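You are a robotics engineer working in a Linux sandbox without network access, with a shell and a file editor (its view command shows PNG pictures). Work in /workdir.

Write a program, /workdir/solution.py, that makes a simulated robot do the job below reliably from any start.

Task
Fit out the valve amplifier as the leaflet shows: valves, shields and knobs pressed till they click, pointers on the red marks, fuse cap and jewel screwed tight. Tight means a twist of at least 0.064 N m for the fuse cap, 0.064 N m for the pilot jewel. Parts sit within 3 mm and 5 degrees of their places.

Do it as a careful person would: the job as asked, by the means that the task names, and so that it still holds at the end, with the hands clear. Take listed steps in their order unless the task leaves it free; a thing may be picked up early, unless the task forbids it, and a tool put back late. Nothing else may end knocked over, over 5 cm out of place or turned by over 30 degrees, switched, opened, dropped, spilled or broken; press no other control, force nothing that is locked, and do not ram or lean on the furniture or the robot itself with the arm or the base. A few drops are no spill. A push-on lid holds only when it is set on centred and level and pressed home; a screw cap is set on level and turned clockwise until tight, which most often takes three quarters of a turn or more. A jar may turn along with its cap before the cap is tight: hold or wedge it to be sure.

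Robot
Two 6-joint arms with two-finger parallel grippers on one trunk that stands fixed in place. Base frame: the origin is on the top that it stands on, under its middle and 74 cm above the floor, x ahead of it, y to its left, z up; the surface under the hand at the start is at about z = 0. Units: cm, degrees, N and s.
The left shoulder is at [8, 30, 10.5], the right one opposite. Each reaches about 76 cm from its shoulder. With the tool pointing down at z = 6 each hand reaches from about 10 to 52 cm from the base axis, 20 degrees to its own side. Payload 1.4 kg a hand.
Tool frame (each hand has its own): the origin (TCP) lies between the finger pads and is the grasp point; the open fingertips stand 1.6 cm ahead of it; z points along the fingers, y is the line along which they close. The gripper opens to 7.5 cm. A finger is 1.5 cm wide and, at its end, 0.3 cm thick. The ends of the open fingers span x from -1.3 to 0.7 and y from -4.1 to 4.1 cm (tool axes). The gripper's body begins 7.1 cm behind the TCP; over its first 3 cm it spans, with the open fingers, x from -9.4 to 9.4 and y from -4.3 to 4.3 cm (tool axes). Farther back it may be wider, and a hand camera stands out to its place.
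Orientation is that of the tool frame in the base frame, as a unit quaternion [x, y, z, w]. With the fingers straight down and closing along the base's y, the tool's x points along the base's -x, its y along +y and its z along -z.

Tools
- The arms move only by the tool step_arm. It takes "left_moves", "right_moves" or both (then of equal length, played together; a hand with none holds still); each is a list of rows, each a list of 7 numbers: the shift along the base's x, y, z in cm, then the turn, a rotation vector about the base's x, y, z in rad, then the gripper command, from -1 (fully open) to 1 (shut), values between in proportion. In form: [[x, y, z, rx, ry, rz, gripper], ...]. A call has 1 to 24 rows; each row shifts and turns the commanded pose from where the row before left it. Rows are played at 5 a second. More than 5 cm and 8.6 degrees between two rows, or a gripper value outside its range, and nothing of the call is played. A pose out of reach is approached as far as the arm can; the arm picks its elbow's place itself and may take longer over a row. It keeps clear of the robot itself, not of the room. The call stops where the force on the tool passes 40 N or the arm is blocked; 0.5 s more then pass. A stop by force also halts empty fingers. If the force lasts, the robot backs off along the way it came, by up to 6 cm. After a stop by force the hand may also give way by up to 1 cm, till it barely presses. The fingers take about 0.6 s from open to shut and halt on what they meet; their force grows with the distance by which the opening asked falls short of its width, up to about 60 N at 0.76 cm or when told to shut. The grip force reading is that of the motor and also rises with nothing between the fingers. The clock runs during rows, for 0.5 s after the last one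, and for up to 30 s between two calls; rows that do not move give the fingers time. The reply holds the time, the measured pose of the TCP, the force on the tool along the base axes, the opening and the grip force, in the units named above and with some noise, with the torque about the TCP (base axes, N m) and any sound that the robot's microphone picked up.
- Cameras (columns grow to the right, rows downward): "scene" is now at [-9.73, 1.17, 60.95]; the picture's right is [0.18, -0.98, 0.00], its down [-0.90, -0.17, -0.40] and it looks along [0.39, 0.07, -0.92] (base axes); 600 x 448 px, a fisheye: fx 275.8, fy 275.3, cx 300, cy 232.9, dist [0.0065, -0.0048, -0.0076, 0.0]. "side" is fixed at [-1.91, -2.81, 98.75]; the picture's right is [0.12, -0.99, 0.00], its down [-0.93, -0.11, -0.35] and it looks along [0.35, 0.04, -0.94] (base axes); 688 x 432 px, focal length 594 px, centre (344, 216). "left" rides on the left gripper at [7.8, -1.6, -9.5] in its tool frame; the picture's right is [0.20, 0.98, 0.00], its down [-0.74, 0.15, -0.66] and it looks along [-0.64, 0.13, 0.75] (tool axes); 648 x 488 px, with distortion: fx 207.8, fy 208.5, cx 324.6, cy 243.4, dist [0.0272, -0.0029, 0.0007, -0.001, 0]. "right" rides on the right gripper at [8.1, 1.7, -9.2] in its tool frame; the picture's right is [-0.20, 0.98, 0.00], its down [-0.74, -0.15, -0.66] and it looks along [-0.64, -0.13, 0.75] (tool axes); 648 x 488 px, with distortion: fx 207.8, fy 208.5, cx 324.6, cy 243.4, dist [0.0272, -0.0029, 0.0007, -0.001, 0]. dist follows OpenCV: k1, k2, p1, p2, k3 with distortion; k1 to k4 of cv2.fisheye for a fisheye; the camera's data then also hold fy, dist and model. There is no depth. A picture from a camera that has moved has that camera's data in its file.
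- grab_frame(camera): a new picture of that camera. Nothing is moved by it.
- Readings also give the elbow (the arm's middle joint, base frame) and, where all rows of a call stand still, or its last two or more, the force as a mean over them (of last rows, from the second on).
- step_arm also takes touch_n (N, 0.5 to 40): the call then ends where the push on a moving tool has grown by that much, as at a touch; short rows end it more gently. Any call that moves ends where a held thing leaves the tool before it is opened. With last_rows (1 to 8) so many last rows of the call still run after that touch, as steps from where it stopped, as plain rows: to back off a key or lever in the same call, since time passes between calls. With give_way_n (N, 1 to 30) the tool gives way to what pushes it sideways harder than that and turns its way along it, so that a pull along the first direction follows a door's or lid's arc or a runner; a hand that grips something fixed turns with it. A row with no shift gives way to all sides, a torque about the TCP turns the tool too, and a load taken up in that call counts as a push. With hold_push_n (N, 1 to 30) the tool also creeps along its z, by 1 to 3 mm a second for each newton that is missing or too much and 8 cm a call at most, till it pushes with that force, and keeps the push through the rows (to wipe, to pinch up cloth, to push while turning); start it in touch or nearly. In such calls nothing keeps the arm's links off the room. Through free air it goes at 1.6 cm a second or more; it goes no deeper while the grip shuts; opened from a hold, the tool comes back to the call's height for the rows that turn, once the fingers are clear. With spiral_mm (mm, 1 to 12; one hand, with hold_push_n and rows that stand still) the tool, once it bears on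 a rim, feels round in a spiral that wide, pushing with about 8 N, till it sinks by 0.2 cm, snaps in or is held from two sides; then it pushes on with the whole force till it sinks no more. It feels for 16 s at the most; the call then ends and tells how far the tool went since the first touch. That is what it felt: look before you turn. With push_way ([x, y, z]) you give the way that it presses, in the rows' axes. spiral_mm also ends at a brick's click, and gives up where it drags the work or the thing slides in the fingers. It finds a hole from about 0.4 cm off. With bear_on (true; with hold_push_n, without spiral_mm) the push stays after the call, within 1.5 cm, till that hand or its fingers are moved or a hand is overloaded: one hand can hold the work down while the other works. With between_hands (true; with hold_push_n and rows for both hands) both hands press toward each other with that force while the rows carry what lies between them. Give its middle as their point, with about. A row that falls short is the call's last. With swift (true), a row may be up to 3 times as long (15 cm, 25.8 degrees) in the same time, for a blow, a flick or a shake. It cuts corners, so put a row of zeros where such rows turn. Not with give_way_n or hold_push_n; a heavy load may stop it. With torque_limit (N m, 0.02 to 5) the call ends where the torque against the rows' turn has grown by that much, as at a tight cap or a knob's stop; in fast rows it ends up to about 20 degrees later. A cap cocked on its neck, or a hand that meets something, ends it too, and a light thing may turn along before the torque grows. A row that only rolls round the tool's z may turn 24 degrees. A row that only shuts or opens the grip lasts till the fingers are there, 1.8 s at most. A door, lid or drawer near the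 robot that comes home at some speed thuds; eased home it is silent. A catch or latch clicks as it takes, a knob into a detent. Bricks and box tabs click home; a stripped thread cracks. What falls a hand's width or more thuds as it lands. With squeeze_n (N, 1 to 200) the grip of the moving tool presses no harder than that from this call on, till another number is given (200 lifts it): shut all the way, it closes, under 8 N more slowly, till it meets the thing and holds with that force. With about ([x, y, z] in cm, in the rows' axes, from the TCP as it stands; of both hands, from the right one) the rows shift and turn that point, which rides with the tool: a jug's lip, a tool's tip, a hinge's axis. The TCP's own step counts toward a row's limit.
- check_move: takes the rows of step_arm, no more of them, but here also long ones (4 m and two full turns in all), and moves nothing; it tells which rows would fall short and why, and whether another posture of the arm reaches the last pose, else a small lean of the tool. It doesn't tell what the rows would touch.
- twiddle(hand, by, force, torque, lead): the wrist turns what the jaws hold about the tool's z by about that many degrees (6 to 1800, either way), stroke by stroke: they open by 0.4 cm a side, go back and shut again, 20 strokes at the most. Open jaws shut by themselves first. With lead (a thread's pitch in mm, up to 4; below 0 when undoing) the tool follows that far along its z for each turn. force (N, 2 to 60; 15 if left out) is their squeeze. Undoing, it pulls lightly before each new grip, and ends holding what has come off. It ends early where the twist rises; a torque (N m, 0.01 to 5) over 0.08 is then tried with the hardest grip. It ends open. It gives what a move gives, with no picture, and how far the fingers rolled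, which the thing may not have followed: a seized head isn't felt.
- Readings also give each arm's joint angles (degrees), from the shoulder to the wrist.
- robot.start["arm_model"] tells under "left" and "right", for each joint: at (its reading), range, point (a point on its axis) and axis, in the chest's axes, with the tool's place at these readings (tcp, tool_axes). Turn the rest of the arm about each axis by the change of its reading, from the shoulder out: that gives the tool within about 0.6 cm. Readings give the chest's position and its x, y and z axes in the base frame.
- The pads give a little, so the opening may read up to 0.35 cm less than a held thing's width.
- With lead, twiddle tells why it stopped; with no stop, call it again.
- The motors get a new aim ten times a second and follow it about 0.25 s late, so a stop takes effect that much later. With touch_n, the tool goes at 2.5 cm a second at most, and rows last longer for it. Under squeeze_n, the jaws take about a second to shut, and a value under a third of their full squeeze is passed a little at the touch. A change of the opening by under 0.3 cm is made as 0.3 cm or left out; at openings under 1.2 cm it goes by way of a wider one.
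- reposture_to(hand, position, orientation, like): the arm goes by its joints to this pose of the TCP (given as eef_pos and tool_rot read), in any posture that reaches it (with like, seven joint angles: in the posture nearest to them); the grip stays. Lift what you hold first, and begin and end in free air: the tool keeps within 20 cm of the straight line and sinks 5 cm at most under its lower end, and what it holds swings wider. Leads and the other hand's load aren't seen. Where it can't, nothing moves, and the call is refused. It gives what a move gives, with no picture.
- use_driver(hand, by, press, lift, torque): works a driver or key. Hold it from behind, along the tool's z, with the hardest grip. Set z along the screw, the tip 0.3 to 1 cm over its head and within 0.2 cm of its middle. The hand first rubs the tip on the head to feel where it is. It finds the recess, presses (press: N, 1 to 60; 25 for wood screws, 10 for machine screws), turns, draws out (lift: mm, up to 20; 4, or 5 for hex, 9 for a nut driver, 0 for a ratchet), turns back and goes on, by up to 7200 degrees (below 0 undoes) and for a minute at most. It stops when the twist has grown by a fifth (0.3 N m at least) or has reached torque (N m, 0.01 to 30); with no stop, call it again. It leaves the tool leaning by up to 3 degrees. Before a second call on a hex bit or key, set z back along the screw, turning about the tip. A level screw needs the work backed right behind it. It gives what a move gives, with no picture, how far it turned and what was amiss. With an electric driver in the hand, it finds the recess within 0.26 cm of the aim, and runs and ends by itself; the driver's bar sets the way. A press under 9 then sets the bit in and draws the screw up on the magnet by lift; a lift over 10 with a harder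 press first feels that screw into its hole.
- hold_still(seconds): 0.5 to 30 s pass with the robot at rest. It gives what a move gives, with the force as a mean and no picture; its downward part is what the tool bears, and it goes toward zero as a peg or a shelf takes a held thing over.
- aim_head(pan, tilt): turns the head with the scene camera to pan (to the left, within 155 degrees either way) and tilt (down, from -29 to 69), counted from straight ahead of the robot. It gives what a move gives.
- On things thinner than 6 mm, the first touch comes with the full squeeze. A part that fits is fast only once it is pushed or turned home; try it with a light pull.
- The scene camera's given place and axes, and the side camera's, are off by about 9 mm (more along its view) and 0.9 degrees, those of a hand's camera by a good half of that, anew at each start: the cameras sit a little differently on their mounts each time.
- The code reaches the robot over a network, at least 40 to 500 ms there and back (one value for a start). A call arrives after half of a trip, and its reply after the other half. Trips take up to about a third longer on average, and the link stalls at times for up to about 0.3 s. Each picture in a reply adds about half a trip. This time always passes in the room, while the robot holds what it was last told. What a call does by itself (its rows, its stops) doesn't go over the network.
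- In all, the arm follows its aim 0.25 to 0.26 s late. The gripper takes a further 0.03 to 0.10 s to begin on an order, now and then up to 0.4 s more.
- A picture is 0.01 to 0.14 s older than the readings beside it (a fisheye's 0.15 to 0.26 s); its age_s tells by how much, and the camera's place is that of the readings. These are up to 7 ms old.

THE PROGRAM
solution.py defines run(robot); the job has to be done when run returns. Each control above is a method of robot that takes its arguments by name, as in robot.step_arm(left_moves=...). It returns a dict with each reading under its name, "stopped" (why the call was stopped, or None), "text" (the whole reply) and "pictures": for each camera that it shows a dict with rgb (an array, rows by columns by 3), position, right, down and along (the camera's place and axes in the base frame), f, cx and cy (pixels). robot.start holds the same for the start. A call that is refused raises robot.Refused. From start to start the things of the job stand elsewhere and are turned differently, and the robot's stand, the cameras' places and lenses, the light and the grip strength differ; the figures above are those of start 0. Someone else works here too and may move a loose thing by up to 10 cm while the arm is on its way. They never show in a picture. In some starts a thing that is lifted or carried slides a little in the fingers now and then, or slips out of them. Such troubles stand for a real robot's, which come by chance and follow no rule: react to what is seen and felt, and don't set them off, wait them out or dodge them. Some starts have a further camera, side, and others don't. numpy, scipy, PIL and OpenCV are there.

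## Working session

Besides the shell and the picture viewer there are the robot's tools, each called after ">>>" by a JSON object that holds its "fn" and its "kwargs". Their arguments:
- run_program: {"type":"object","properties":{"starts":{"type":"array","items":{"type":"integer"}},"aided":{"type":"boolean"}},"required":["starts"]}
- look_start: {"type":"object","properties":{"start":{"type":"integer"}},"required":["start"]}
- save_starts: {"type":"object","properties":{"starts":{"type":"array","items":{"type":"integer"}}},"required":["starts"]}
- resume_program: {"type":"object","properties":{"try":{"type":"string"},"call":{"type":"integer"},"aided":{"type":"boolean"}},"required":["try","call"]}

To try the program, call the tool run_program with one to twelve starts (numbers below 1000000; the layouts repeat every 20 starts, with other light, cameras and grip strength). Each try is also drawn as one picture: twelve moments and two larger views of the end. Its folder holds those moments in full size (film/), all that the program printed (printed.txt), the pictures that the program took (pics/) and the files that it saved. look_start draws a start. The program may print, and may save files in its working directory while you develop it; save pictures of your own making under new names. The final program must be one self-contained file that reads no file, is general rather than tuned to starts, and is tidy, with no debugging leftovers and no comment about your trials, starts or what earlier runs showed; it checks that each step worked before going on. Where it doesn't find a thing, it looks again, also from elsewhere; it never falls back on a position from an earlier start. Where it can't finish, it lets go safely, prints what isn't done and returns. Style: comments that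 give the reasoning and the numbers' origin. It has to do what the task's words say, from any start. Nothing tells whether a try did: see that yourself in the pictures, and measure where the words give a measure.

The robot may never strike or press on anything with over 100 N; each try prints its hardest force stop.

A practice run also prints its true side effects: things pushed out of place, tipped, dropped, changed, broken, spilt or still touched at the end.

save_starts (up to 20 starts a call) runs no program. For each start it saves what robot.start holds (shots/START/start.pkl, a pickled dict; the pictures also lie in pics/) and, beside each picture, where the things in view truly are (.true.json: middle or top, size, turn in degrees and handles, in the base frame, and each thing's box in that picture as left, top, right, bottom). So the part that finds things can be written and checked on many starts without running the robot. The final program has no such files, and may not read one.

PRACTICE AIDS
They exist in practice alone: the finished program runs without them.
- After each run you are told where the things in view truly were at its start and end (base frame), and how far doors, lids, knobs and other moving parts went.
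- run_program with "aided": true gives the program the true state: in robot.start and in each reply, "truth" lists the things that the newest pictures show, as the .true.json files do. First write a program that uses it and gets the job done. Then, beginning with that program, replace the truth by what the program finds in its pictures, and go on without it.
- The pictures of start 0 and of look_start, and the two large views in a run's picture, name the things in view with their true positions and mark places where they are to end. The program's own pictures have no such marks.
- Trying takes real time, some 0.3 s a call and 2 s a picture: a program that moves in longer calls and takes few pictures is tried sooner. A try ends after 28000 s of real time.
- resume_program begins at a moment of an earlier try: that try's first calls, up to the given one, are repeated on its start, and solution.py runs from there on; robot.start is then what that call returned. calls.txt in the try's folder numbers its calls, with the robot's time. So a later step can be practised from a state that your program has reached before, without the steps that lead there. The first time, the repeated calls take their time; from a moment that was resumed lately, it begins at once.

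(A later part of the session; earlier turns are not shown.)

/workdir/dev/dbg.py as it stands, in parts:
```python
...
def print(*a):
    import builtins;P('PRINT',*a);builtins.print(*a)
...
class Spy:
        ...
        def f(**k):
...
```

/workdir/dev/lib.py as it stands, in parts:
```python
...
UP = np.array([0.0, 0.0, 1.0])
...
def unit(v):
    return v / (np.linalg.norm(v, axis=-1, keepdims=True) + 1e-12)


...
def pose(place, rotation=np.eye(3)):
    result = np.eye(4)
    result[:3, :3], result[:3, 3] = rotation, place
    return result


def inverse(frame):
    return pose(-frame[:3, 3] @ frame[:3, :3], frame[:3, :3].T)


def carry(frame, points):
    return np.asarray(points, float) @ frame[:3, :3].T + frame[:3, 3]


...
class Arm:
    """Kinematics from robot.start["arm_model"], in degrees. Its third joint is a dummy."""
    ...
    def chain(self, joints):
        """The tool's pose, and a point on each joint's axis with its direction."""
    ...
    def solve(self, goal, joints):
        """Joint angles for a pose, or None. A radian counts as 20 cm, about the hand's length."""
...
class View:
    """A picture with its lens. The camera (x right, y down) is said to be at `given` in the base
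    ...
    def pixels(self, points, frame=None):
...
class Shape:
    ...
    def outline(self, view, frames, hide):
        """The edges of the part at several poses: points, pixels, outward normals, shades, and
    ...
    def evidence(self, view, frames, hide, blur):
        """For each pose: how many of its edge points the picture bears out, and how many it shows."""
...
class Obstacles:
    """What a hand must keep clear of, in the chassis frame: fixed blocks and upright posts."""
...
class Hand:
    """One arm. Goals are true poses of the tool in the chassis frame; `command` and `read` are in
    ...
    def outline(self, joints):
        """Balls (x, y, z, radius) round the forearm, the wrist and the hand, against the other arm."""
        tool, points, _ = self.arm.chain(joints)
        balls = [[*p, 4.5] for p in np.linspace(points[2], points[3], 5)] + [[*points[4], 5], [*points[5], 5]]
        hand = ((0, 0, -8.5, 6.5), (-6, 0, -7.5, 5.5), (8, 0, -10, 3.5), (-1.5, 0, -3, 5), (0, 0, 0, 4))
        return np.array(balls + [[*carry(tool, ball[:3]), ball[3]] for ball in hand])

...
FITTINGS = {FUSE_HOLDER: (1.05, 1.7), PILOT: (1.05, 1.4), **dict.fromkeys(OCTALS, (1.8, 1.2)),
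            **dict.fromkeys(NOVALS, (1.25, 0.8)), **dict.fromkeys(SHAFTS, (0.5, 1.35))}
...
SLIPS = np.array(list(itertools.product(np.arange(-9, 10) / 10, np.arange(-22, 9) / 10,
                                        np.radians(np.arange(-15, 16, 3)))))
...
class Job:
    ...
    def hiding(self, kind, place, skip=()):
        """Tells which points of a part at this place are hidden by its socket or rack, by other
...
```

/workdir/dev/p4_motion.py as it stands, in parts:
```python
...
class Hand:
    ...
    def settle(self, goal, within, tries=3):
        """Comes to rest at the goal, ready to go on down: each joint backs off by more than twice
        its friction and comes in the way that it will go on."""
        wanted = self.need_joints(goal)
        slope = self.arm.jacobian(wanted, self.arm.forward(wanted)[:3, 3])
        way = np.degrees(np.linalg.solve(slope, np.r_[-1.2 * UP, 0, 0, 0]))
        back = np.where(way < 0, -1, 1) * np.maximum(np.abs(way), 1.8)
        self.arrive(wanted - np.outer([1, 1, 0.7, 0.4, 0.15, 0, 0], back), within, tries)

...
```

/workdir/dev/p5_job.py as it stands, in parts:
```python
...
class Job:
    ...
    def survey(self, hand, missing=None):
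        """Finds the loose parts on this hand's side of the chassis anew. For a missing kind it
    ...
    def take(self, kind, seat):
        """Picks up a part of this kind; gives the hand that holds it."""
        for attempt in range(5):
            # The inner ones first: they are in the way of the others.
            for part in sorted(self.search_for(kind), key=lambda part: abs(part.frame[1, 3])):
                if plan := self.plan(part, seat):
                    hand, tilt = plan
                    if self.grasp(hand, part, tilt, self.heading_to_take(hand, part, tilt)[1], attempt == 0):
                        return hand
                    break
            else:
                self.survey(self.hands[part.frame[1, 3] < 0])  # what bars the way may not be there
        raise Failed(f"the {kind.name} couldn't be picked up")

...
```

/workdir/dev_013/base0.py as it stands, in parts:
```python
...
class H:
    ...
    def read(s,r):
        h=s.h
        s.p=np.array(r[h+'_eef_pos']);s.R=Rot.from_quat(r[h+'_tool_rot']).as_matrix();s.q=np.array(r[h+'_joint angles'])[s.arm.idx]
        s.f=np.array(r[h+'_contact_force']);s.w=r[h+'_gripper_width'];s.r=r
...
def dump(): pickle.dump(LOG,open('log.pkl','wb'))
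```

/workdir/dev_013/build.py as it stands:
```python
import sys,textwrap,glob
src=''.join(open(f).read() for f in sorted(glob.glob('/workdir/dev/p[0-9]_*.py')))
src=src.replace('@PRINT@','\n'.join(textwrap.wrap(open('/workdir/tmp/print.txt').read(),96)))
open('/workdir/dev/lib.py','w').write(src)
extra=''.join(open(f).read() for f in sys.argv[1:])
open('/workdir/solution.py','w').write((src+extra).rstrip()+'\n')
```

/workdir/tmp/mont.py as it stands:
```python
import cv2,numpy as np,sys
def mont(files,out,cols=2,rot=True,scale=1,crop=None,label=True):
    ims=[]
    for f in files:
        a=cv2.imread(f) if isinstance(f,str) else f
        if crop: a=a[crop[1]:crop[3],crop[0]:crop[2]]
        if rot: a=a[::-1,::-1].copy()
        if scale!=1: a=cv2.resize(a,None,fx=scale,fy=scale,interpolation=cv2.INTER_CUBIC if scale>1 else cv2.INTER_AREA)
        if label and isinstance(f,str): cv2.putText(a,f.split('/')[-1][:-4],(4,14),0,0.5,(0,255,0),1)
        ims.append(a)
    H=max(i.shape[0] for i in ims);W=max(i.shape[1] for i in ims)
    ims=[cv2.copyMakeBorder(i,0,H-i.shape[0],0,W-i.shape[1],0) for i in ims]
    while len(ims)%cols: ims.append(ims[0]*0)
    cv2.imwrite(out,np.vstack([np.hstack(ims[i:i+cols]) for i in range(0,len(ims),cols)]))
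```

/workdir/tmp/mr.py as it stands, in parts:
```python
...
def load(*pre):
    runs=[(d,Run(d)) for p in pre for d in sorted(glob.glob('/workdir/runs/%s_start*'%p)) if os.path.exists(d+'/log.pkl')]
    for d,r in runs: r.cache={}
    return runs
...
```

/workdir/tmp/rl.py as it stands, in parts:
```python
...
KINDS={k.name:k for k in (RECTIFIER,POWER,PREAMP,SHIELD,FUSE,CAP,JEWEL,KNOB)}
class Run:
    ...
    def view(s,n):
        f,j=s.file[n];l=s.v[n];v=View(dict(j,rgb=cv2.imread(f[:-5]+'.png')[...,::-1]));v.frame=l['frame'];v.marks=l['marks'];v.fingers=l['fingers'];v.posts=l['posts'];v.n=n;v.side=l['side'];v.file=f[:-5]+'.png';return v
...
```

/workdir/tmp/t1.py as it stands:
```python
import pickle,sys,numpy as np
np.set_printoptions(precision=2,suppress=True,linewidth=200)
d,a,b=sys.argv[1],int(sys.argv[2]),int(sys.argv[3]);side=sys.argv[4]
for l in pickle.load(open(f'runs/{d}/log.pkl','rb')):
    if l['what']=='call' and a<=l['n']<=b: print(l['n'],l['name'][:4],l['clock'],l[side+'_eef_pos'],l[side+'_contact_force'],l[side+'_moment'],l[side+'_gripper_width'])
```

```bash
cd /workdir; for s in 20 21 28; do echo "## $s"; awk '/== preamp/{c++} c>=1' runs/014_start$s/out.txt | awk '/PRINT/{exit} {print}' | grep -v "press \|settle" | tail -9 | cut -c1-200; done; python3 tmp/t1.py 014_start28 255 263 left; cat tmp/q8.py; cat tmp/mr.py
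```

```text
## 20
  343    sight 192 marks [0] score 0.61 at [  9.42 -28.66  -5.29] moved [0.16 0.11 0.11] tilt 0.0 yaw -0.0 | err [ 0.43 -0.2   0.08] tilt 0 yaw -0.0
  345    sight 194 marks [0] score 0.64 at [  9.18 -28.49  -5.26] moved [-0.23  0.17  0.04] tilt 0.0 yaw -0.0 | err [ 0.2  -0.04  0.11] tilt 0 yaw -0.0
  351  grasped True 197 2.0
  362    measure 203 marks [13, 30] score [ 0.22  0.38 -0.1  -0.2  -3.  ] at [-0.26 -0.17  1.76] moved [ 0.05 -0.02 -0.2 ] tilt 1.7 yaw 11.8 | err [-0.06  0.04  0.13] tilt 1 yaw 5.0
  370    measure 208 marks [9, 33] score [ 0.27  0.37 -0.1  -0.2  -3.  ] at [-0.57  0.07  0.86] moved [ 0.02  0.   -0.04] tilt 0.8 yaw 11.9 | err [-0.07 -0.02  0.13] tilt 3 yaw 5.0
  376    measure 212 marks [11, 31] score [ 0.19  0.44 -0.7  -0.3  -9.  ] at [-0.53 -0.13  1.12] moved [-0.22 -0.   -0.  ] tilt 7.4 yaw 11.5 | err [-0.33 -0.03  0.09] tilt 1 yaw 4.0
  384    measure 217 marks [13, 36] score [ 0.29  0.29 -0.5  -0.4  -3.  ] at [-0.65 -0.01  1.21] moved [-0.16 -0.02 -0.1 ] tilt 6.5 yaw 11.5 | err [-0.75 -0.11  0.08] tilt 9 yaw 4.0
  392    measure 222 marks [12, 30] score [ 0.14  0.44 -0.7  -0.3  -9.  ] at [-0.33  0.19  1.27] moved [0.17 0.02 0.12] tilt 5.7 yaw 11.8 | err [-0.32 -0.01  0.04] tilt 3 yaw 5.0
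  407    ! 234 step_arm ['stopped in row 2 (right hand): the arm was blocked; the commanded pose is now the measured one']
## 21
  387    sight 218 marks [0] score 0.58 at [  9.39 -28.31  -5.36] moved [0.17 0.19 0.04] tilt 0.0 yaw -0.0 | err [0.34 0.14 0.01] tilt 0 yaw -0.5
  391    sight 221 marks [0] score 0.51 at [  9.06 -28.25  -5.29] moved [-0.33  0.06  0.07] tilt 0.0 yaw -0.0 | err [0.01 0.2  0.08] tilt 0 yaw -0.5
  397  grasped True 224 2.02
  411    measure 231 marks [18, 39] score [ 0.4  0.4  0.1 -0.5  0. ] at [-0.15 -0.29  1.59] moved [ 0.1   0.01 -0.55] tilt 0.3 yaw 8.0 | err [-0.04  0.01 -0.24] tilt 0 yaw 4.5
  419    measure 236 marks [14, 40] score [ 0.13  0.39 -0.2  -0.4   0.  ] at [-0.82  0.17  1.22] moved [-0.32 -0.03  0.15] tilt 0.5 yaw 8.0 | err [-0.33 -0.04 -0.11] tilt 0 yaw 4.5
  426    measure 241 marks [14, 40] score [ 0.33  0.33 -0.2  -0.4   0.  ] at [-0.14 -0.08  1.12] moved [0.02 0.01 0.03] tilt 0.4 yaw 7.8 | err [-0.34  0.02 -0.01] tilt 0 yaw 4.5
  434    measure 246 marks [13, 40] score [ 0.17  0.32 -0.2  -0.4   0.  ] at [-0.6   0.19  1.03] moved [ 0.01 -0.01 -0.03] tilt 0.1 yaw 8.2 | err [-0.31 -0.02 -0.1 ] tilt 0 yaw 4.5
  442    measure 251 marks [11, 39] score [ 0.33  0.37 -0.2  -0.4  -9.  ] at [ 0.22 -0.23  1.05] moved [ 0.47  0.04 -0.01] tilt 8.6 yaw 7.9 | err [ 0.13  0.07 -0.08] tilt 0 yaw 4.5
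  457    ! 263 step_arm ['stopped in row 2 (right hand): the arm was blocked; the commanded pose is now the measured one']
## 28
  295    measure 161 marks [19, 32] score [ 0.46  0.42  0.   -0.1   0.  ] at [-0.26  5.66  2.09] moved [ 0.12  0.06 -0.04] tilt 1.3 yaw 25.6 | err [ 0.04 -0.04 -0.04] tilt 0 yaw 19.0
  302    measure 166 marks [18, 33] score [ 0.43  0.43  0.   -0.1   0.  ] at [-0.67  5.97  1.23] moved [-0.05 -0.03  0.  ] tilt 0.6 yaw 26.0 | err [-0.07 -0.03  0.  ] tilt 1 yaw 19.0
  310    measure 171 marks [17, 32] score [ 0.41  0.31  0.   -0.1   0.  ] at [-0.13  5.57  1.17] moved [ 0.02 -0.    0.  ] tilt 0.4 yaw 25.3 | err [-0.03 -0.03  0.04] tilt 0 yaw 18.0
  314    measure 174 marks [17, 34] score [ 0.38  0.44  0.   -0.1   0.  ] at [-0.51  5.76  1.11] moved [-0.04 -0.01 -0.  ] tilt 0.4 yaw 25.6 | err [-0.11 -0.04 -0.02] tilt 1 yaw 19.0
  322    measure 179 marks [18, 36] score [ 0.3   0.51 -0.2   0.    9.  ] at [-1.43  5.5   1.13] moved [-0.74 -0.33  0.03] tilt 9.2 yaw 26.1 | err [-0.83 -0.4  -0.  ] tilt 1 yaw 19.0
  335    measure 187 marks [26, 28] score [ 0.15  0.58 -0.2   0.    9.  ] at [-0.29  5.75  1.96] moved [0.05 0.01 0.01] tilt 0.7 yaw 25.5 | err [-0.39 -0.15 -0.07] tilt 9 yaw 19.0
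  341    measure 191 marks [25, 30] score [ 0.16  0.57 -0.2   0.    9.  ] at [-0.4   5.69  1.14] moved [-0.08 -0.03  0.02] tilt 0.5 yaw 25.0 | err [-0.5  -0.21 -0.09] tilt 8 yaw 18.0
  349    measure 196 marks [25, 29] score [ 0.25  0.57 -0.2   0.    9.  ] at [-0.38  5.76  1.12] moved [ 0.02 -0.   -0.03] tilt 0.1 yaw 25.6 | err [-0.48 -0.24 -0.11] tilt 9 yaw 19.0
  363    ! 208 step_arm ['stopped in row 2 (right hand): the arm was blocked; the commanded pose is now the measured one']
255 step 432.1 [24.65, 16.06, 13.65] [1.2, 0.1, 1.6] [0.02, 0.12, -0.05] 1.5
258 step 435.0 [24.65, 16.06, 13.64] [1.6, -0.1, 1.2] [0.06, 0.06, -0.04] 1.5
260 step 436.8 [24.65, 16.06, 13.64] [1.3, 0.3, 1.5] [0.06, 0.07, -0.05] 1.5
261 step 440.3 [13.29, 14.1, 12.95] [2.3, 1.8, -1.3] [-0.06, 0.05, -0.01] 1.5
262 step 442.2 [13.29, 14.09, 12.96] [0.8, 1.2, -1.2] [-0.01, 0.08, -0.01] 1.5
from rl import *
d,ks=sys.argv[1],sys.argv[2];ns=list(map(int,sys.argv[3:]))
r=Run(d);k=KINDS[ks];ims=[]
for e in r.events('measure','sight','check'):
    if e['views'][-1] in ns:
        for n in e['views']:
            v=r.view(n);T=e['found'].copy();T[:3,3]=e['truth'][0];hd=hider(.8 if e['what']!='sight' else -9,T[:3,3])
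            print(n,v.frame[:3,3])
            ims+=[draw(v,k.shape,e['found'],hd,text='%d found'%n,size=330),draw(v,k.shape,T,hd,text='true',size=330),draw(v,k.shape,T,hd,dots=False,size=330)]
mont(ims,'/workdir/tmp/a.png',cols=6,rot=False)
from rl import *
import types
def replay(kind,runs,verbose=False,measure=Job.measure):
    out=[]
    for d,r in runs:
        hand=None;seat=None
        evs=[e for e in r.log if e['what'] in('grasped','measure') and e['kind']==kind.name]
        for e in evs:
            h=[h for h in e['hands'] if h[2] is not None][0]
            if e['what']=='grasped':
                hand=types.SimpleNamespace(part=Part(kind,None),grasped=h[2],held=h[2],belief=-0.3*(SLIPS[:,:2]**2).sum(1)-10*SLIPS[:,2]**2,other=types.SimpleNamespace());i=0;continue
            if not e['truth']: continue
            vs=[r.cache.setdefault(n,None) or r.view(n) for n in e['views']]
            hand.other.look=lambda:vs[0];hand.look=lambda:vs[1];hand.true=lambda:h[1]
            seat=min(FITTINGS,key=lambda s:np.linalg.norm(e['truth'][0][:2]-s))
            job=Job.__new__(Job);job.obstacles=Obstacles();job.obstacles.posts={(seat if np.linalg.norm(p[:2]-seat)<.6 else k):p for k,p in enumerate(vs[0].posts)}
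            measure(job,hand,seat);f=h[1]@hand.held;err=f[:3,3]-e['truth'][0];dt=np.degrees(np.arccos(min(1,f[2,2])))-e['truth'][2]
            out.append([np.hypot(*err[:2]),err[2],dt,i]);i+=1
            if verbose and (out[-1][0]>.22 or abs(dt)>3.5 or abs(err[2])>.22): print('   ',d[-7:],e['views'],err,'%.1f'%dt,SLIPS[hand.belief.argmax()]*[1,1,57.3])
    a=np.array(out);print(kind.name,len(a),'xy p50/90/99/max',np.percentile(a[:,0],[50,90,99,100]),'z',np.percentile(abs(a[:,1]),[50,90,100]),'tilt',np.percentile(abs(a[:,2]),[50,90,100]))
    return a
def load(*pre):
    runs=[(d,Run(d)) for p in pre for d in sorted(glob.glob('/workdir/runs/%s_start*'%p)) if os.path.exists(d+'/log.pkl')]
    for d,r in runs: r.cache={}
    return runs
if __name__=='__main__':
    runs=load('013')
    replay(FUSE,runs,1)
    replay(PREAMP,runs,1)
    base=PREAMP.shape
    PREAMP.shape=Shape(base.rings.tolist()+sides(ANY,(.63,.05),(.63,.75)),base.dome);replay(PREAMP,runs,1)
```

```bash
cd /workdir && python3 - <<'EOF'
def sub(f,a,b):
    s=open(f).read();assert s.count(a)==1,(f,a,s.count(a));open(f,'w').write(s.replace(a,b))
sub('dev/p4_motion.py','back = np.where(way < 0, -1, 1) * np.maximum(np.abs(way), 1.8)','back = np.where(way < -0.2, -1, 1) * np.maximum(np.abs(way), 1.8)  # idle joints always one way')
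sub('dev/p5_job.py','self.survey(self.hands[part.frame[1, 3] < 0])  # what','self.survey(self.hands[int(part.frame[1, 3] < 0)])  # what')
EOF
python3 dev/build.py dev/dbg.py; cd tmp; python3 q8.py 014_start28 "preamp valve" 179 && cp a.png a1.png && python3 q8.py 014_start20 "preamp valve" 212 && cp a.png a2.png && python3 q8.py 014_start21 "preamp valve" 236 && python3 -c "
import cv2,numpy as np
cv2.imwrite('a.png',np.vstack([cv2.imread(f) for f in('a1.png','a2.png','a.png')]))"
```

```text
178 [ 5.64 23.61 14.47]
179 [-12.61   1.13   7.17]
211 [ 6.08 18.32 11.76]
212 [-12.08  -1.11   7.9 ]
235 [ 6.01 17.89 14.38]
236 [-13.82   0.23   7.53]
```

View /workdir/tmp/a.png

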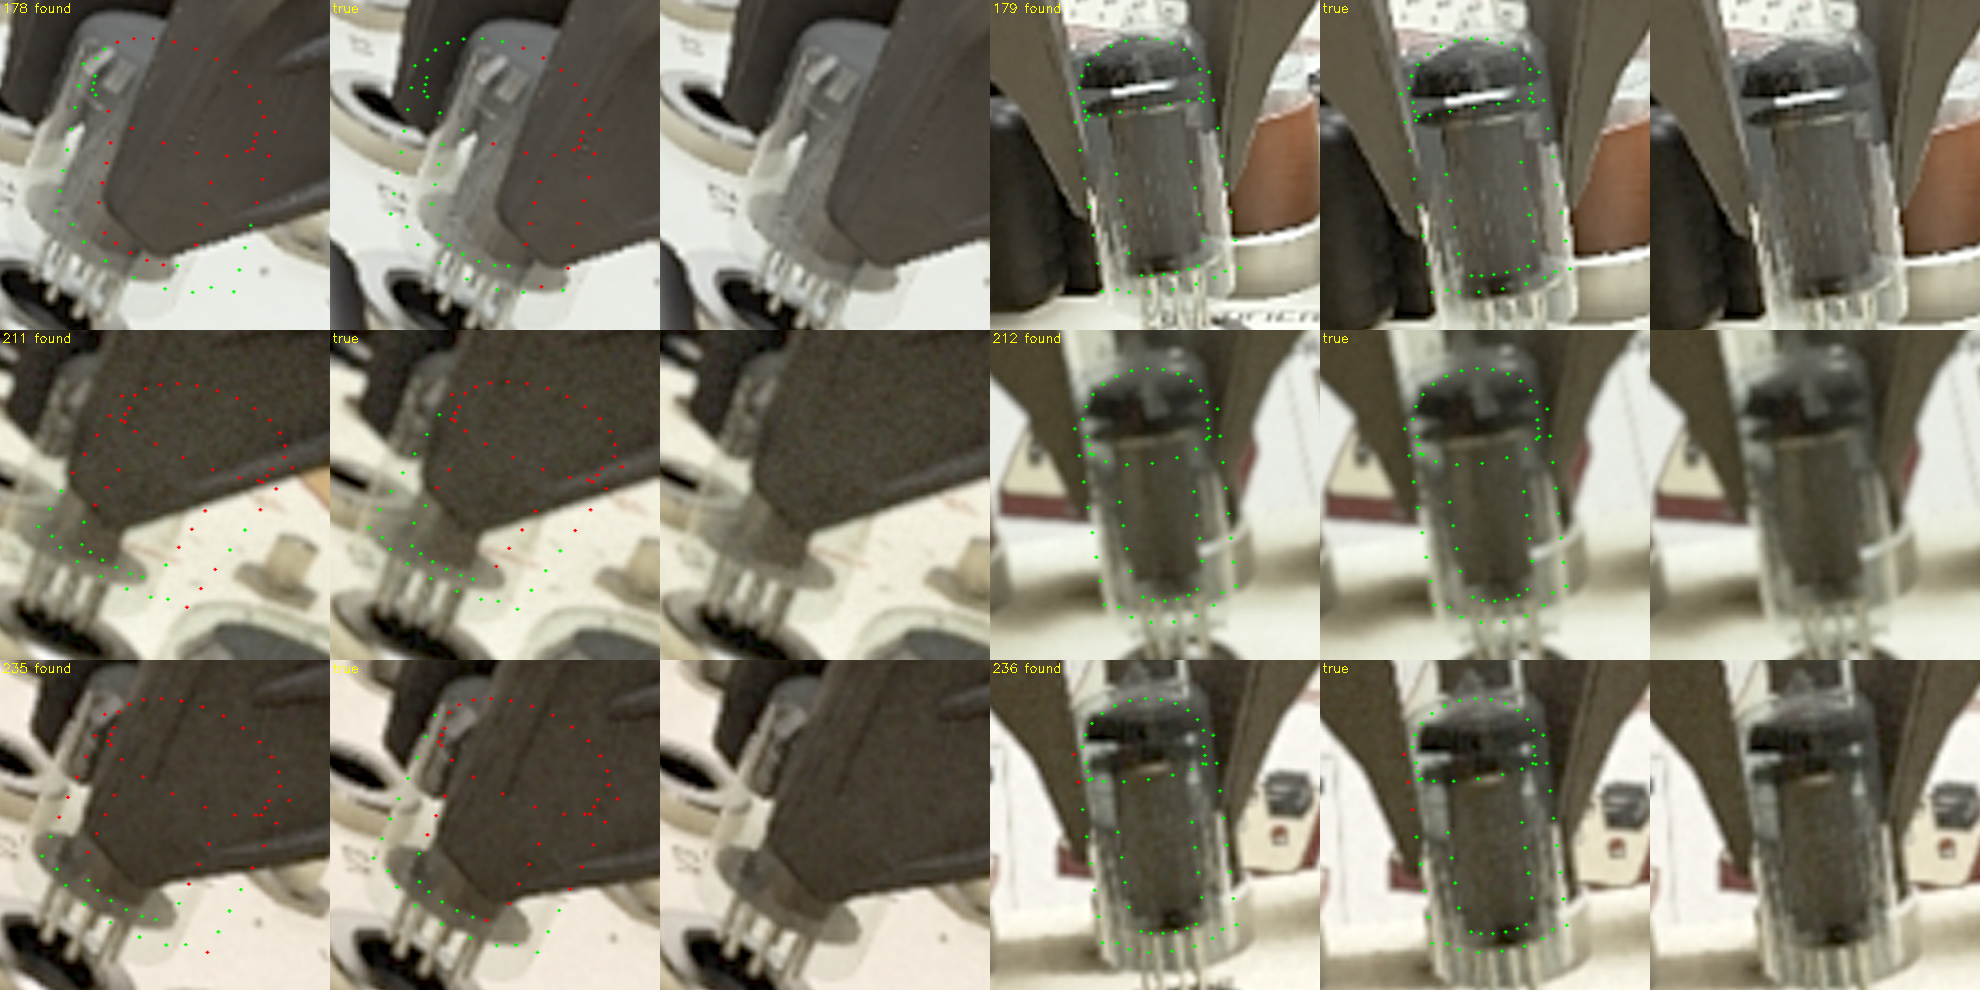

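```bash
cd /workdir
cd tmp && cat > ev.py <<'EOF'
# cache per-view evidence over SLIPS for every measure event
from rl import *
def events(r):
    out=[];g=None
    for e in r.log:
        if e['what']=='grasped': g=dict(kind=e['kind'],grasped=[h for h in e['hands'] if h[2] is not None][0][2],looks=[],d=r.d);out.append(g)
        if e['what']=='measure' and e['truth']: g['looks'].append(e)
    return [g for g in out if g['looks']]
if __name__=='__main__':
  for d in sorted(glob.glob('/workdir/runs/%s_start*'%sys.argv[1])):
    r=Run(d);gs=events(r)
    for g in gs:
        kind=KINDS[g['kind']]
        for e in g['looks']:
            h=[h for h in e['hands'] if h[2] is not None][0];tool=h[1];vs=[r.view(n) for n in e['views']]
            seat=min(FITTINGS,key=lambda s:np.linalg.norm(e['truth'][0][:2]-s))
            job=Job.__new__(Job);job.obstacles=Obstacles();job.obstacles.posts={(seat if np.linalg.norm(p[:2]-seat)<.6 else k):p for k,p in enumerate(vs[0].posts)}
            hide=job.hiding(kind,np.array(seat))
            start,pads,across=tool@g['grasped'],carry(tool,[0,0,kind.ahead]),tool[:3,1]
            slopes=np.array([[*start[:3,0],0,0,0],[*start[:3,2],0,0,0],[*np.cross(across,start[:3,3]-pads),*across]])
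            st=SLIPS@slopes;frames=np.tile(start,(len(st),1,1));frames[:,:3,3]+=st[:,:3];frames[:,:3,:3]=Rotation.from_rotvec(st[:,3:]).as_matrix()@start[:3,:3]
            e['ev']=np.array([kind.shape.evidence(v,frames,hide,.8) for v in vs],np.float16);e['start']=start;e['slopes']=slopes;e['eye']=vs[0].frame[:3,3];e['tool']=tool
    pickle.dump(gs,open('/workdir/tmp/ev_%s.pkl'%os.path.basename(d),'wb'))
EOF
cat > q22.py <<'EOF'
from ev import *
for d in sorted(glob.glob('/workdir/runs/%s_start*'%sys.argv[1])):
    if not os.path.exists(d+'/log.pkl'): continue
    for g in events(Run(d)):
        k=KINDS[g['kind']];rows=[]
        for e in g['looks']:
            tool=[h for h in e['hands'] if h[2] is not None][0][1];f=tool@g['grasped']
            c=carry(inverse(f),e['truth'][0]+UP*k.length/2)-UP*k.length/2
            rows.append([*c,e['truth'][2]-np.degrees(np.arccos(min(1,f[2,2])))])
        rows=np.array(rows)
        if abs(rows[:,0]).max()>.3 or abs(rows[:,2]).max()>.45 or abs(rows[:,3]).max()>3 or np.ptp(rows[:,:3],axis=0).max()>.25: print(d[-11:],k.name,g['looks'][0]['views'],*rows[[0,len(rows)//2,-1]])
EOF
(OMP_NUM_THREADS=1 python3 ev.py 013 & OMP_NUM_THREADS=1 python3 ev.py 014; wait) > ev.log 2>&1 &
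python3 q22.py '01[34]'; python3 - <<'EOF'
from rl import *
R=Run('014_start28')
for n in(256,257,263,264):
    l=R.v[n];print(n,l['side'],l['frame'][:3,3],[ (f[0][:3,3],f[0][:3,2]) for f in l['fingers']])
EOF
```

```text
/013_start0 preamp valve [251, 252] [-0.43  0.1  -0.13 -1.51] [-0.38  0.07 -0.14  0.99] [-0.42  0.04 -0.17 -0.15]
013_start14 fuse [425, 426] [ 0.23 -0.04 -0.04 -0.15] [ 0.31 -0.07 -0.11 -0.57] [ 0.26 -0.02 -0.07 -1.05]
/013_start3 valve shield [308, 309] [-0.02  0.01 -0.23  2.22] [-0.05 -0.03 -0.23 -2.21] [-0.01 -0.01 -0.25 -3.09]
/013_start4 valve shield [382, 383] [-0.22  0.05  0.13 -0.31] [-0.18  0.05  0.12 -0.46] [-0.33 -0.02  0.14 -4.02]
/013_start5 preamp valve [217, 218] [-0.36  0.01 -0.14  1.44] [-0.34  0.05 -0.22  2.06] [-0.29  0.05 -0.15  0.18]
/013_start8 preamp valve [247, 248] [-0.33 -0.02 -0.19  1.13] [-0.37 -0.01 -0.15  0.16] [-0.32  0.03 -0.21 -0.23]
/013_start9 power valve [287, 288] [-0.33  0.01  0.11  1.06] [-0.34 -0.02  0.09  0.61] [-0.38 -0.01  0.04  0.46]
/013_start9 preamp valve [425, 426] [-0.28 -0.02 -0.19  1.  ] [-0.29 -0.03 -0.21  1.17] [-0.33  0.   -0.18  0.38]
014_start21 preamp valve [198, 199] [ 0.35 -0.02 -0.14 -0.16] [ 0.31  0.01 -0.08 -0.29] [ 0.31  0.01 -0.08 -0.29]
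014_start21 preamp valve [323, 324] [ 0.29  0.01 -0.41  0.28] [ 0.35 -0.02 -0.48 -0.22] [ 0.26 -0.   -0.42 -0.2 ]
014_start22 preamp valve [240, 241] [ 0.31  0.01 -0.28  0.74] [ 0.3  -0.03 -0.34 -0.52] [ 0.33 -0.05 -0.36  0.76]
014_start24 valve shield [344, 345] [ 0.62 -0.03 -0.16  0.56] [ 0.67 -0.02 -0.13 -0.62] [ 0.63  0.01 -0.18 -0.7 ]
014_start24 fuse [378, 379] [ 0.17 -0.04 -0.12  2.7 ] [ 0.15  0.03 -0.12 -3.64] [ 0.14  0.02 -0.12 -3.55]
014_start28 preamp valve [339, 340] [-0.37  0.06 -0.16 -0.38] [-0.39  0.06 -0.16 -0.56] [-0.33  0.01 -0.17  0.29]
014_start31 rectifier valve [50, 51] [ 0.3   0.08 -0.39  0.18] [ 0.26 -0.01 -0.35 -0.37] [ 0.33 -0.03 -0.32 -0.27]
256 left [-12.94  20.35  10.93] [(array([-2.76, 19.99,  6.35]), array([ 0.48, -0.11, -0.87])), (array([-0.26,  5.86,  4.8 ]), array([ 0.66,  0.32, -0.68]))]
257 right [-12.32   1.17   5.27] [(array([-0.27,  5.81,  4.82]), array([ 0.66,  0.32, -0.68])), (array([-2.76, 19.99,  6.35]), array([ 0.48, -0.11, -0.87]))]
263 left [-22.26  13.73  10.73] [(array([-13.41,  18.62,   5.97]), array([ 0.45,  0.14, -0.88])), (array([-0.33,  5.92,  5.67]), array([ 0.67,  0.32, -0.67]))]
264 right [-12.43   1.38   6.07] [(array([-0.32,  5.89,  5.64]), array([ 0.67,  0.32, -0.67])), (array([-13.41,  18.62,   5.97]), array([ 0.45,  0.14, -0.88]))]
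```

```bash
cd /workdir/tmp; ls ../shots | head -3; awk '/== valve shield/{c++} c==2' ../runs/014_start24/out.txt | grep -v press | head -9 | cut -c1-200; python3 - <<'EOF'
from rl import *
st=pickle.load(open('/workdir/shots/0/start.pkl','rb'))
A=Arm(st,'left');B=Arm(st,'right');print(A.low,A.high,A.points)
R=Run('014_start28');seat=inverse(pose(st['left_eef_pos'],Rotation.from_quat(st['left_tool_rot']).as_matrix()))@View(st['pictures']['left']).given
seatr=inverse(pose(st['right_eef_pos'],Rotation.from_quat(st['right_tool_rot']).as_matrix()))@View(st['pictures']['right']).given
js=[]
for n in(256,263):
    T=R.v[n]['given']@inverse(seat);j=A.solve(T,[-40,10,80,60,80,0]);js.append(j);f,p,a=A.chain(j);print(n,j,'\n',p,f[:3,3],R.v[n]['given'][:3,3])
T=R.v[264]['given']@inverse(seatr);j=B.solve(T,[40,10,80,60,100,0]);print(j,B.chain(j)[1])
# nearest approaches in all runs
rows=[]
for d in sorted(glob.glob('/workdir/runs/01[34]_start*')):
    R=Run(d)
    for l in R.v.values():
        arm,s=(A,seat) if l['side']=='left' else (B,seatr);T=l['given']@inverse(s);sg=1 if l['side']=='left' else -1
        j=arm.solve(T,[np.degrees(np.arctan2(T[1,3]-30*sg,T[0,3]-6)),20,80,60,90,0])
        if j is not None: rows.append([sg,int(d.split('start')[1]),l['n'],*j,*T[:3,3]])
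rows=np.array(rows);r=rows[np.argsort(rows[:,4])];_,i=np.unique(r[:,[0,1]].tolist() and np.c_[r[:,:2],r[:,3:9].round(-1)],axis=0,return_index=True);print(r[np.sort(i)][:14].round(0))
EOF
```

```text
0
1
10
  550 == valve shield (-0.4, 0.0) call 295 cpu 71
  550  grasp right 35 10 [  1.23 -27.69  -5.4 ]
  559    sight 298 marks [0] score 0.69 at [  1.46 -27.76  -5.61] moved [ 0.22 -0.07 -0.21] tilt 0.0 yaw -0.0 | err [-0.04 -0.06 -0.16] tilt 0 yaw 0.0
  564     settle x2 [-0.07 -0.03  0.03] lead [-0.43  0.06  0.37 -0.31 -0.22 -0.61]
  564    sight 301 marks [0] score 0.7 at [  1.44 -27.72  -5.64] moved [-0.02  0.03 -0.03] tilt 0.0 yaw -0.0 | err [-0.06 -0.02 -0.19] tilt 0 yaw 0.0
  571  grasped True 304 2.89
  585     settle x2 [ 0.2  -0.11 -0.24] lead [-0.   -0.72  0.22 -0.14 -0.44 -0.06]
  585    measure 311 marks [5, 23] score [0.77 0.69 0.   0.   0.  ] at [-0.29 -0.21  6.23] moved [ 0.04 -0.01 -0.03] tilt 1.6 yaw 12.0 | err [ 0.01 -0.11 -0.03] tilt 1 yaw 1.0
  594     settle x3 [0.06 0.04 0.01] lead [ 0.08 -0.77 -0.13  0.05  0.32  0.15]
[-148.  -88.    2.  -88.    2. -118.] [173. 118. 175.  88. 178. 118.] [[ 5.97 30.    6.4 ]
 [ 7.97 29.98 10.49]
 [19.03 29.87 34.47]
 [44.22 29.62 35.61]
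 [48.11 29.59 28.18]
 [44.12 29.61 24.68]]
256 [ 42.34 -27.58 125.46  52.63 104.67  26.65] 
 [[ 5.97 30.    6.4 ]
 [ 7.45 28.65 10.49]
 [-1.59 36.89 33.9 ]
 [16.95 19.99 36.48]
 [22.19 15.22 31.99]
 [21.49 17.07 27.06]] [24.71 16.05 13.66] [12.94 17.04 17.49]
263 [ 78.83 -23.94 122.2   81.7  118.59  97.96] 
 [[ 5.97 30.    6.4 ]
 [ 6.36 28.04 10.49]
 [ 4.28 38.55 34.63]
 [ 9.14 13.92 37.04]
 [ 9.92 10.04 29.65]
 [10.81 14.25 26.54]] [13.32 14.12 12.95] [ 2.9   9.33 17.7 ]
[ 62.89   0.   113.85  28.   114.54  32.96] [[  5.97 -30.     6.4 ]
 [  6.88 -28.22  10.49]
 [  6.88 -28.22  36.89]
 [ 18.2   -6.11  32.47]
 [ 21.7    0.72  29.09]
 [ 22.49  -0.95  24.12]]
[[ -1.   7. 349.  -5. -42. 141.  39.  90.   3.  28. -32.  12.]
 [ -1.  27. 379.  -7. -41. 140.  39.  88.   2.  29. -32.  12.]
 [ -1.   7. 317.   9. -41. 140.  38.  88.   2.  29. -25.  12.]
 [ -1.   7. 352.  -8. -40. 144.  35.  87.   0.  29. -32.  10.]
 [ -1.  27. 339.   9. -40. 139.  38.  89.   2.  29. -26.  12.]
 [ -1.   5. 363.  -0. -39. 139.  42. 123.  36.  28. -37.  13.]
 [  1.  27. 250.  57. -39. 129.  70. 116.  54.  18.  19.  14.]
 [ -1.  27. 343.   9. -39. 143.  34.  88.   1.  29. -26.  10.]
 [ -1.   7. 321.   9. -39. 143.  34.  88.   1.  29. -26.  10.]
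 [ -1.  25. 377.   0. -39. 139.  41. 124.  36.  28. -37.  13.]
 [ -1.   8. 319.   5. -37. 142.  47. 114.  40.  26. -32.   9.]
 [ -1.   5. 319.  14. -37. 136.  47. 118.  35.  28. -30.  13.]
 [ -1.   5. 323.  14. -37. 140.  42. 119.  34.  28. -30.  11.]
 [ -1.  25. 343.  14. -37. 140.  42. 119.  35.  28. -30.  11.]]
```

```bash
cd /workdir; ls runs/014_start28/film runs/014_start28/pics | head -24; grep -l "leant" runs/*/out.txt runs/*/printed.txt; cat shots/8/pics/000_scene.true.json | python3 -c "
import json,sys
for t in json.load(sys.stdin): print(t['name'],t.get('centre'),t.get('size'))" | tail -5; cd tmp; python3 - <<'EOF'
import cv2,numpy as np,glob
f=sorted(glob.glob('/workdir/runs/014_start28/pics/*_scene.png'))
a=[cv2.resize(cv2.imread(x),None,fx=1.6,fy=1.6) for x in f[-2:]];print(f)
cv2.imwrite('a.png',np.hstack(a))
EOF
```

```text
runs/014_start28/film:
00_0s.png
01_65s.png
02_112s.png
03_185s.png
04_290s.png
05_387s.png
06_596s.png
07_776s.png
08_961s.png
09_1192s.png
10_1392s.png
11_1572s.png

runs/014_start28/pics:
000_left.json
000_left.png
000_right.json
000_right.png
000_scene.json
000_scene.png
000_side.json
000_side.png
004_scene.json
runs/014_start28/out.txt
['/workdir/runs/014_start28/pics/000_scene.png', '/workdir/runs/014_start28/pics/004_scene.png', '/workdir/runs/014_start28/pics/246_scene.png', '/workdir/runs/014_start28/pics/945_scene.png']Traceback (most recent call last):
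  File "<string>", line 3, in <module>
    for t in json.load(sys.stdin): print(t['name'],t.get('centre'),t.get('size'))
                                         ~^^^^^^^^
TypeError: string indices must be integers, not 'str'
```

View /workdir/tmp/a.png

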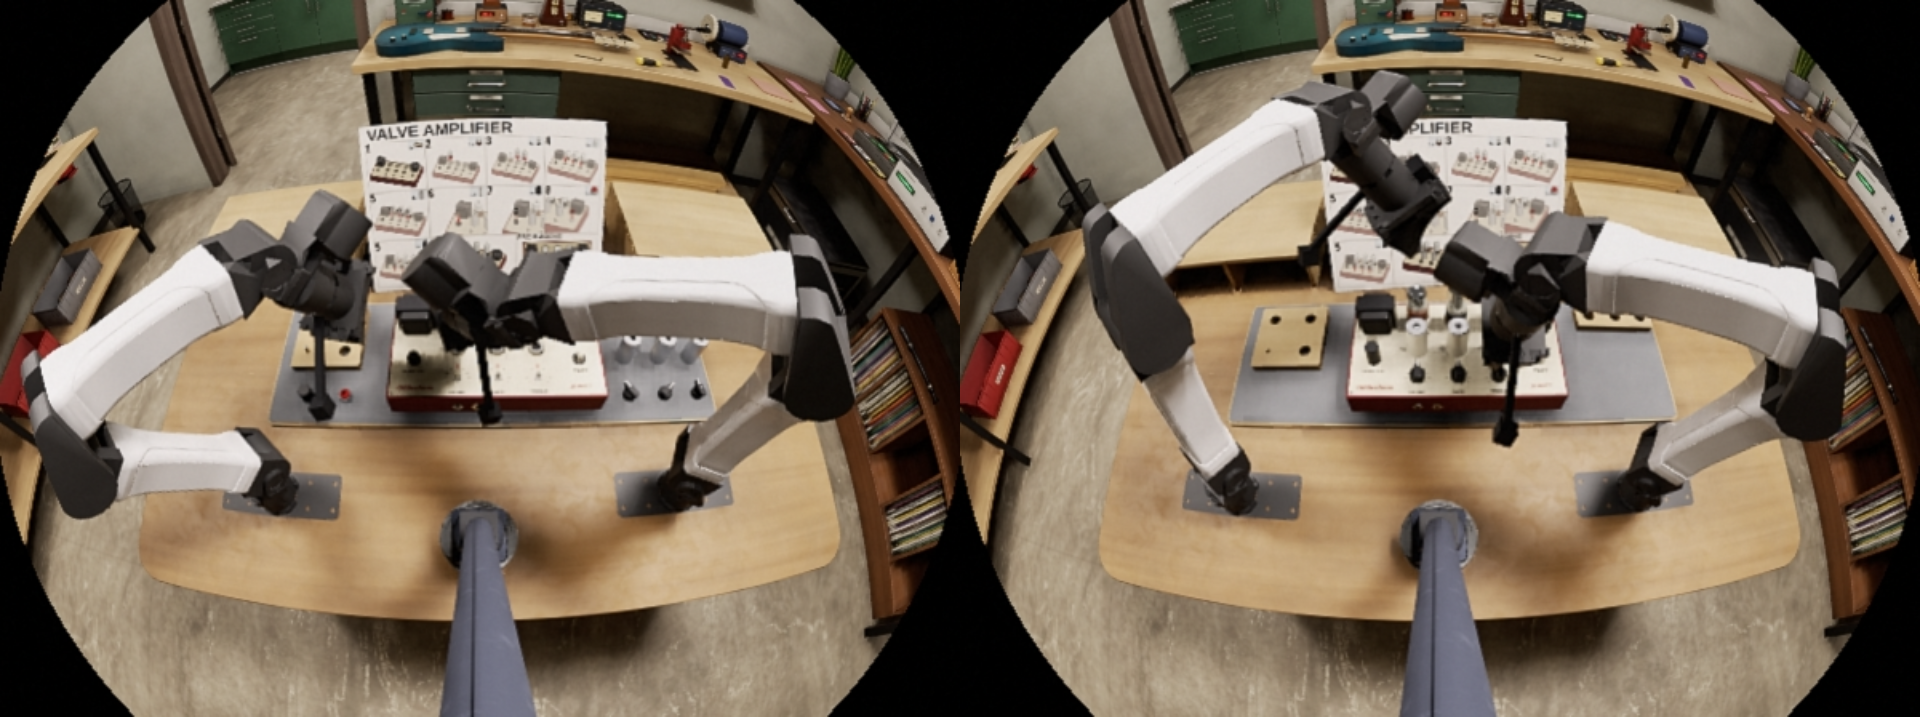

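```bash
cd /workdir/tmp; cat > q23.py <<'EOF'
from rl import *
import types
st=pickle.load(open('/workdir/shots/0/start.pkl','rb'))
arms={s:Arm(st,s) for s in('left','right')}
seats={s:inverse(pose(st[s+'_eef_pos'],Rotation.from_quat(st[s+'_tool_rot']).as_matrix()))@View(st['pictures'][s]).given for s in arms}
def load(f): return View(dict(json.load(open(f+'.json')),rgb=cv2.imread(f+'.png')[...,::-1]))
d='/workdir/runs/014_start28/pics/';ims=[]
print([os.path.basename(f) for f in sorted(glob.glob(d+'24*.png')+glob.glob(d+'94*.png'))])
for n,names in((246,('244_left','245_right')),(945,('945_left','945_right'))):
    v=load(d+'%d_scene'%n);k=3;im=cv2.resize(v.rgb[...,::-1].astype(np.uint8),None,fx=k,fy=k,interpolation=cv2.INTER_CUBIC)
    for s,f in zip(arms,names):
        T=load(d+f).given@inverse(seats[s]);sg=1 if s=='left' else -1
        j=arms[s].solve(T,[40,0,100,60,90,0]);print(j,arms[s].chain(j)[2][4])
        for b in Hand.outline(types.SimpleNamespace(arm=arms[s]),j):
            c=v.pixels(b[:3]);r=np.linalg.norm(v.pixels(b[:3]+unit(np.cross(b[:3]-v.frame[:3,3],[1,0,0]))*b[3])-c)
            cv2.circle(im,tuple(int(x) for x in (c+.5)*k),int(r*k),(0,255,0),1,cv2.LINE_AA)
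    ims.append(im[100:1000,350:1350])
cv2.imwrite('a.png',np.hstack(ims))
EOF
python3 q23.py
```

```text
['244_left.png', '245_right.png', '246_scene.png', '941_left.png', '942_right.png', '943_left.png', '944_right.png', '945_scene.png']
[ 42.5  -27.84 125.91  51.75 105.19  27.1 ] [ 0.64 -0.58  0.5 ]
[ 63.52   0.08 115.39  25.97 116.09  31.83] [-0.35 -0.7  -0.62]Traceback (most recent call last):
  File "/workdir/tmp/q23.py", line 12, in <module>
    T=load(d+f).given@inverse(seats[s]);sg=1 if s=='left' else -1
      ~~~~^^^^^
  File "/workdir/tmp/q23.py", line 6, in load
    def load(f): return View(dict(json.load(open(f+'.json')),rgb=cv2.imread(f+'.png')[...,::-1]))
                                            ~~~~^^^^^^^^^^^
FileNotFoundError: [Errno 2] No such file or directory: '/workdir/runs/014_start28/pics/945_left.json'
```

View /workdir/tmp/a.png

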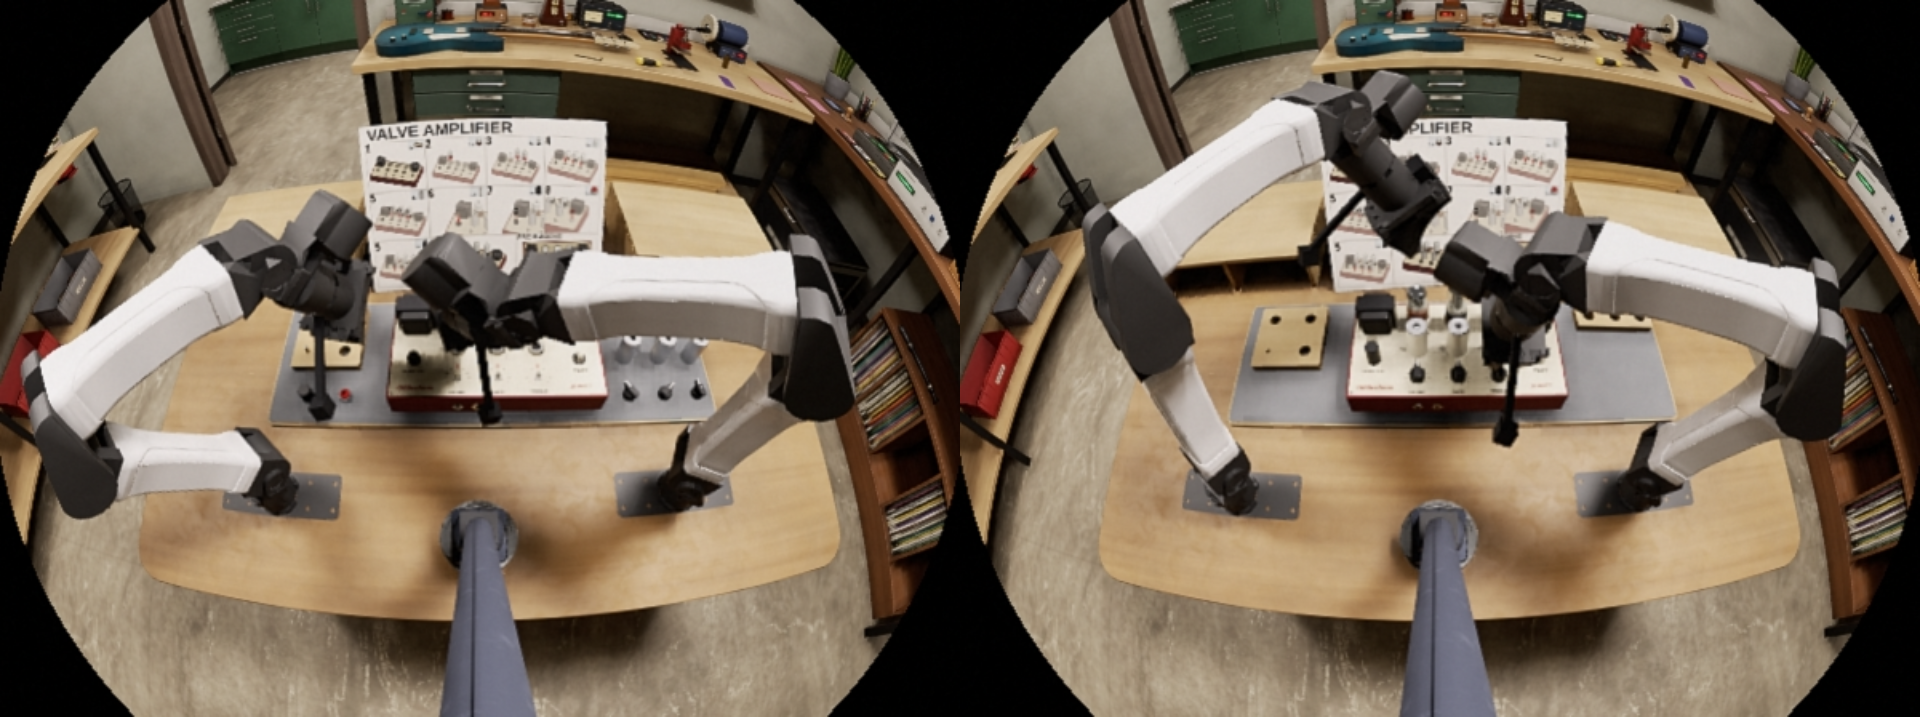

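```bash
cd /workdir/tmp; sed -i "s/((246,('244_left','245_right')),(945,('945_left','945_right')))/(('246_scene',('244_left','245_right')),('000_side',('000_left','000_right')))/; s/load(d+'%d_scene'%n)/load(d+n)/; s/ims.append(im\[100:1000,350:1350\])/ims.append(im[200:800,450:1250] if 'scene' in n else cv2.resize(im[:1200,200:1800],(800,600)))/" q23.py; python3 q23.py | tail -2
```

```text
[ 0.54 25.39 76.58 78.54 89.45  0.5 ] [ 1.   -0.01 -0.01]
[ 0.45 27.14 71.35 83.77 89.62  0.75] [-1.   -0.01  0.04]
```

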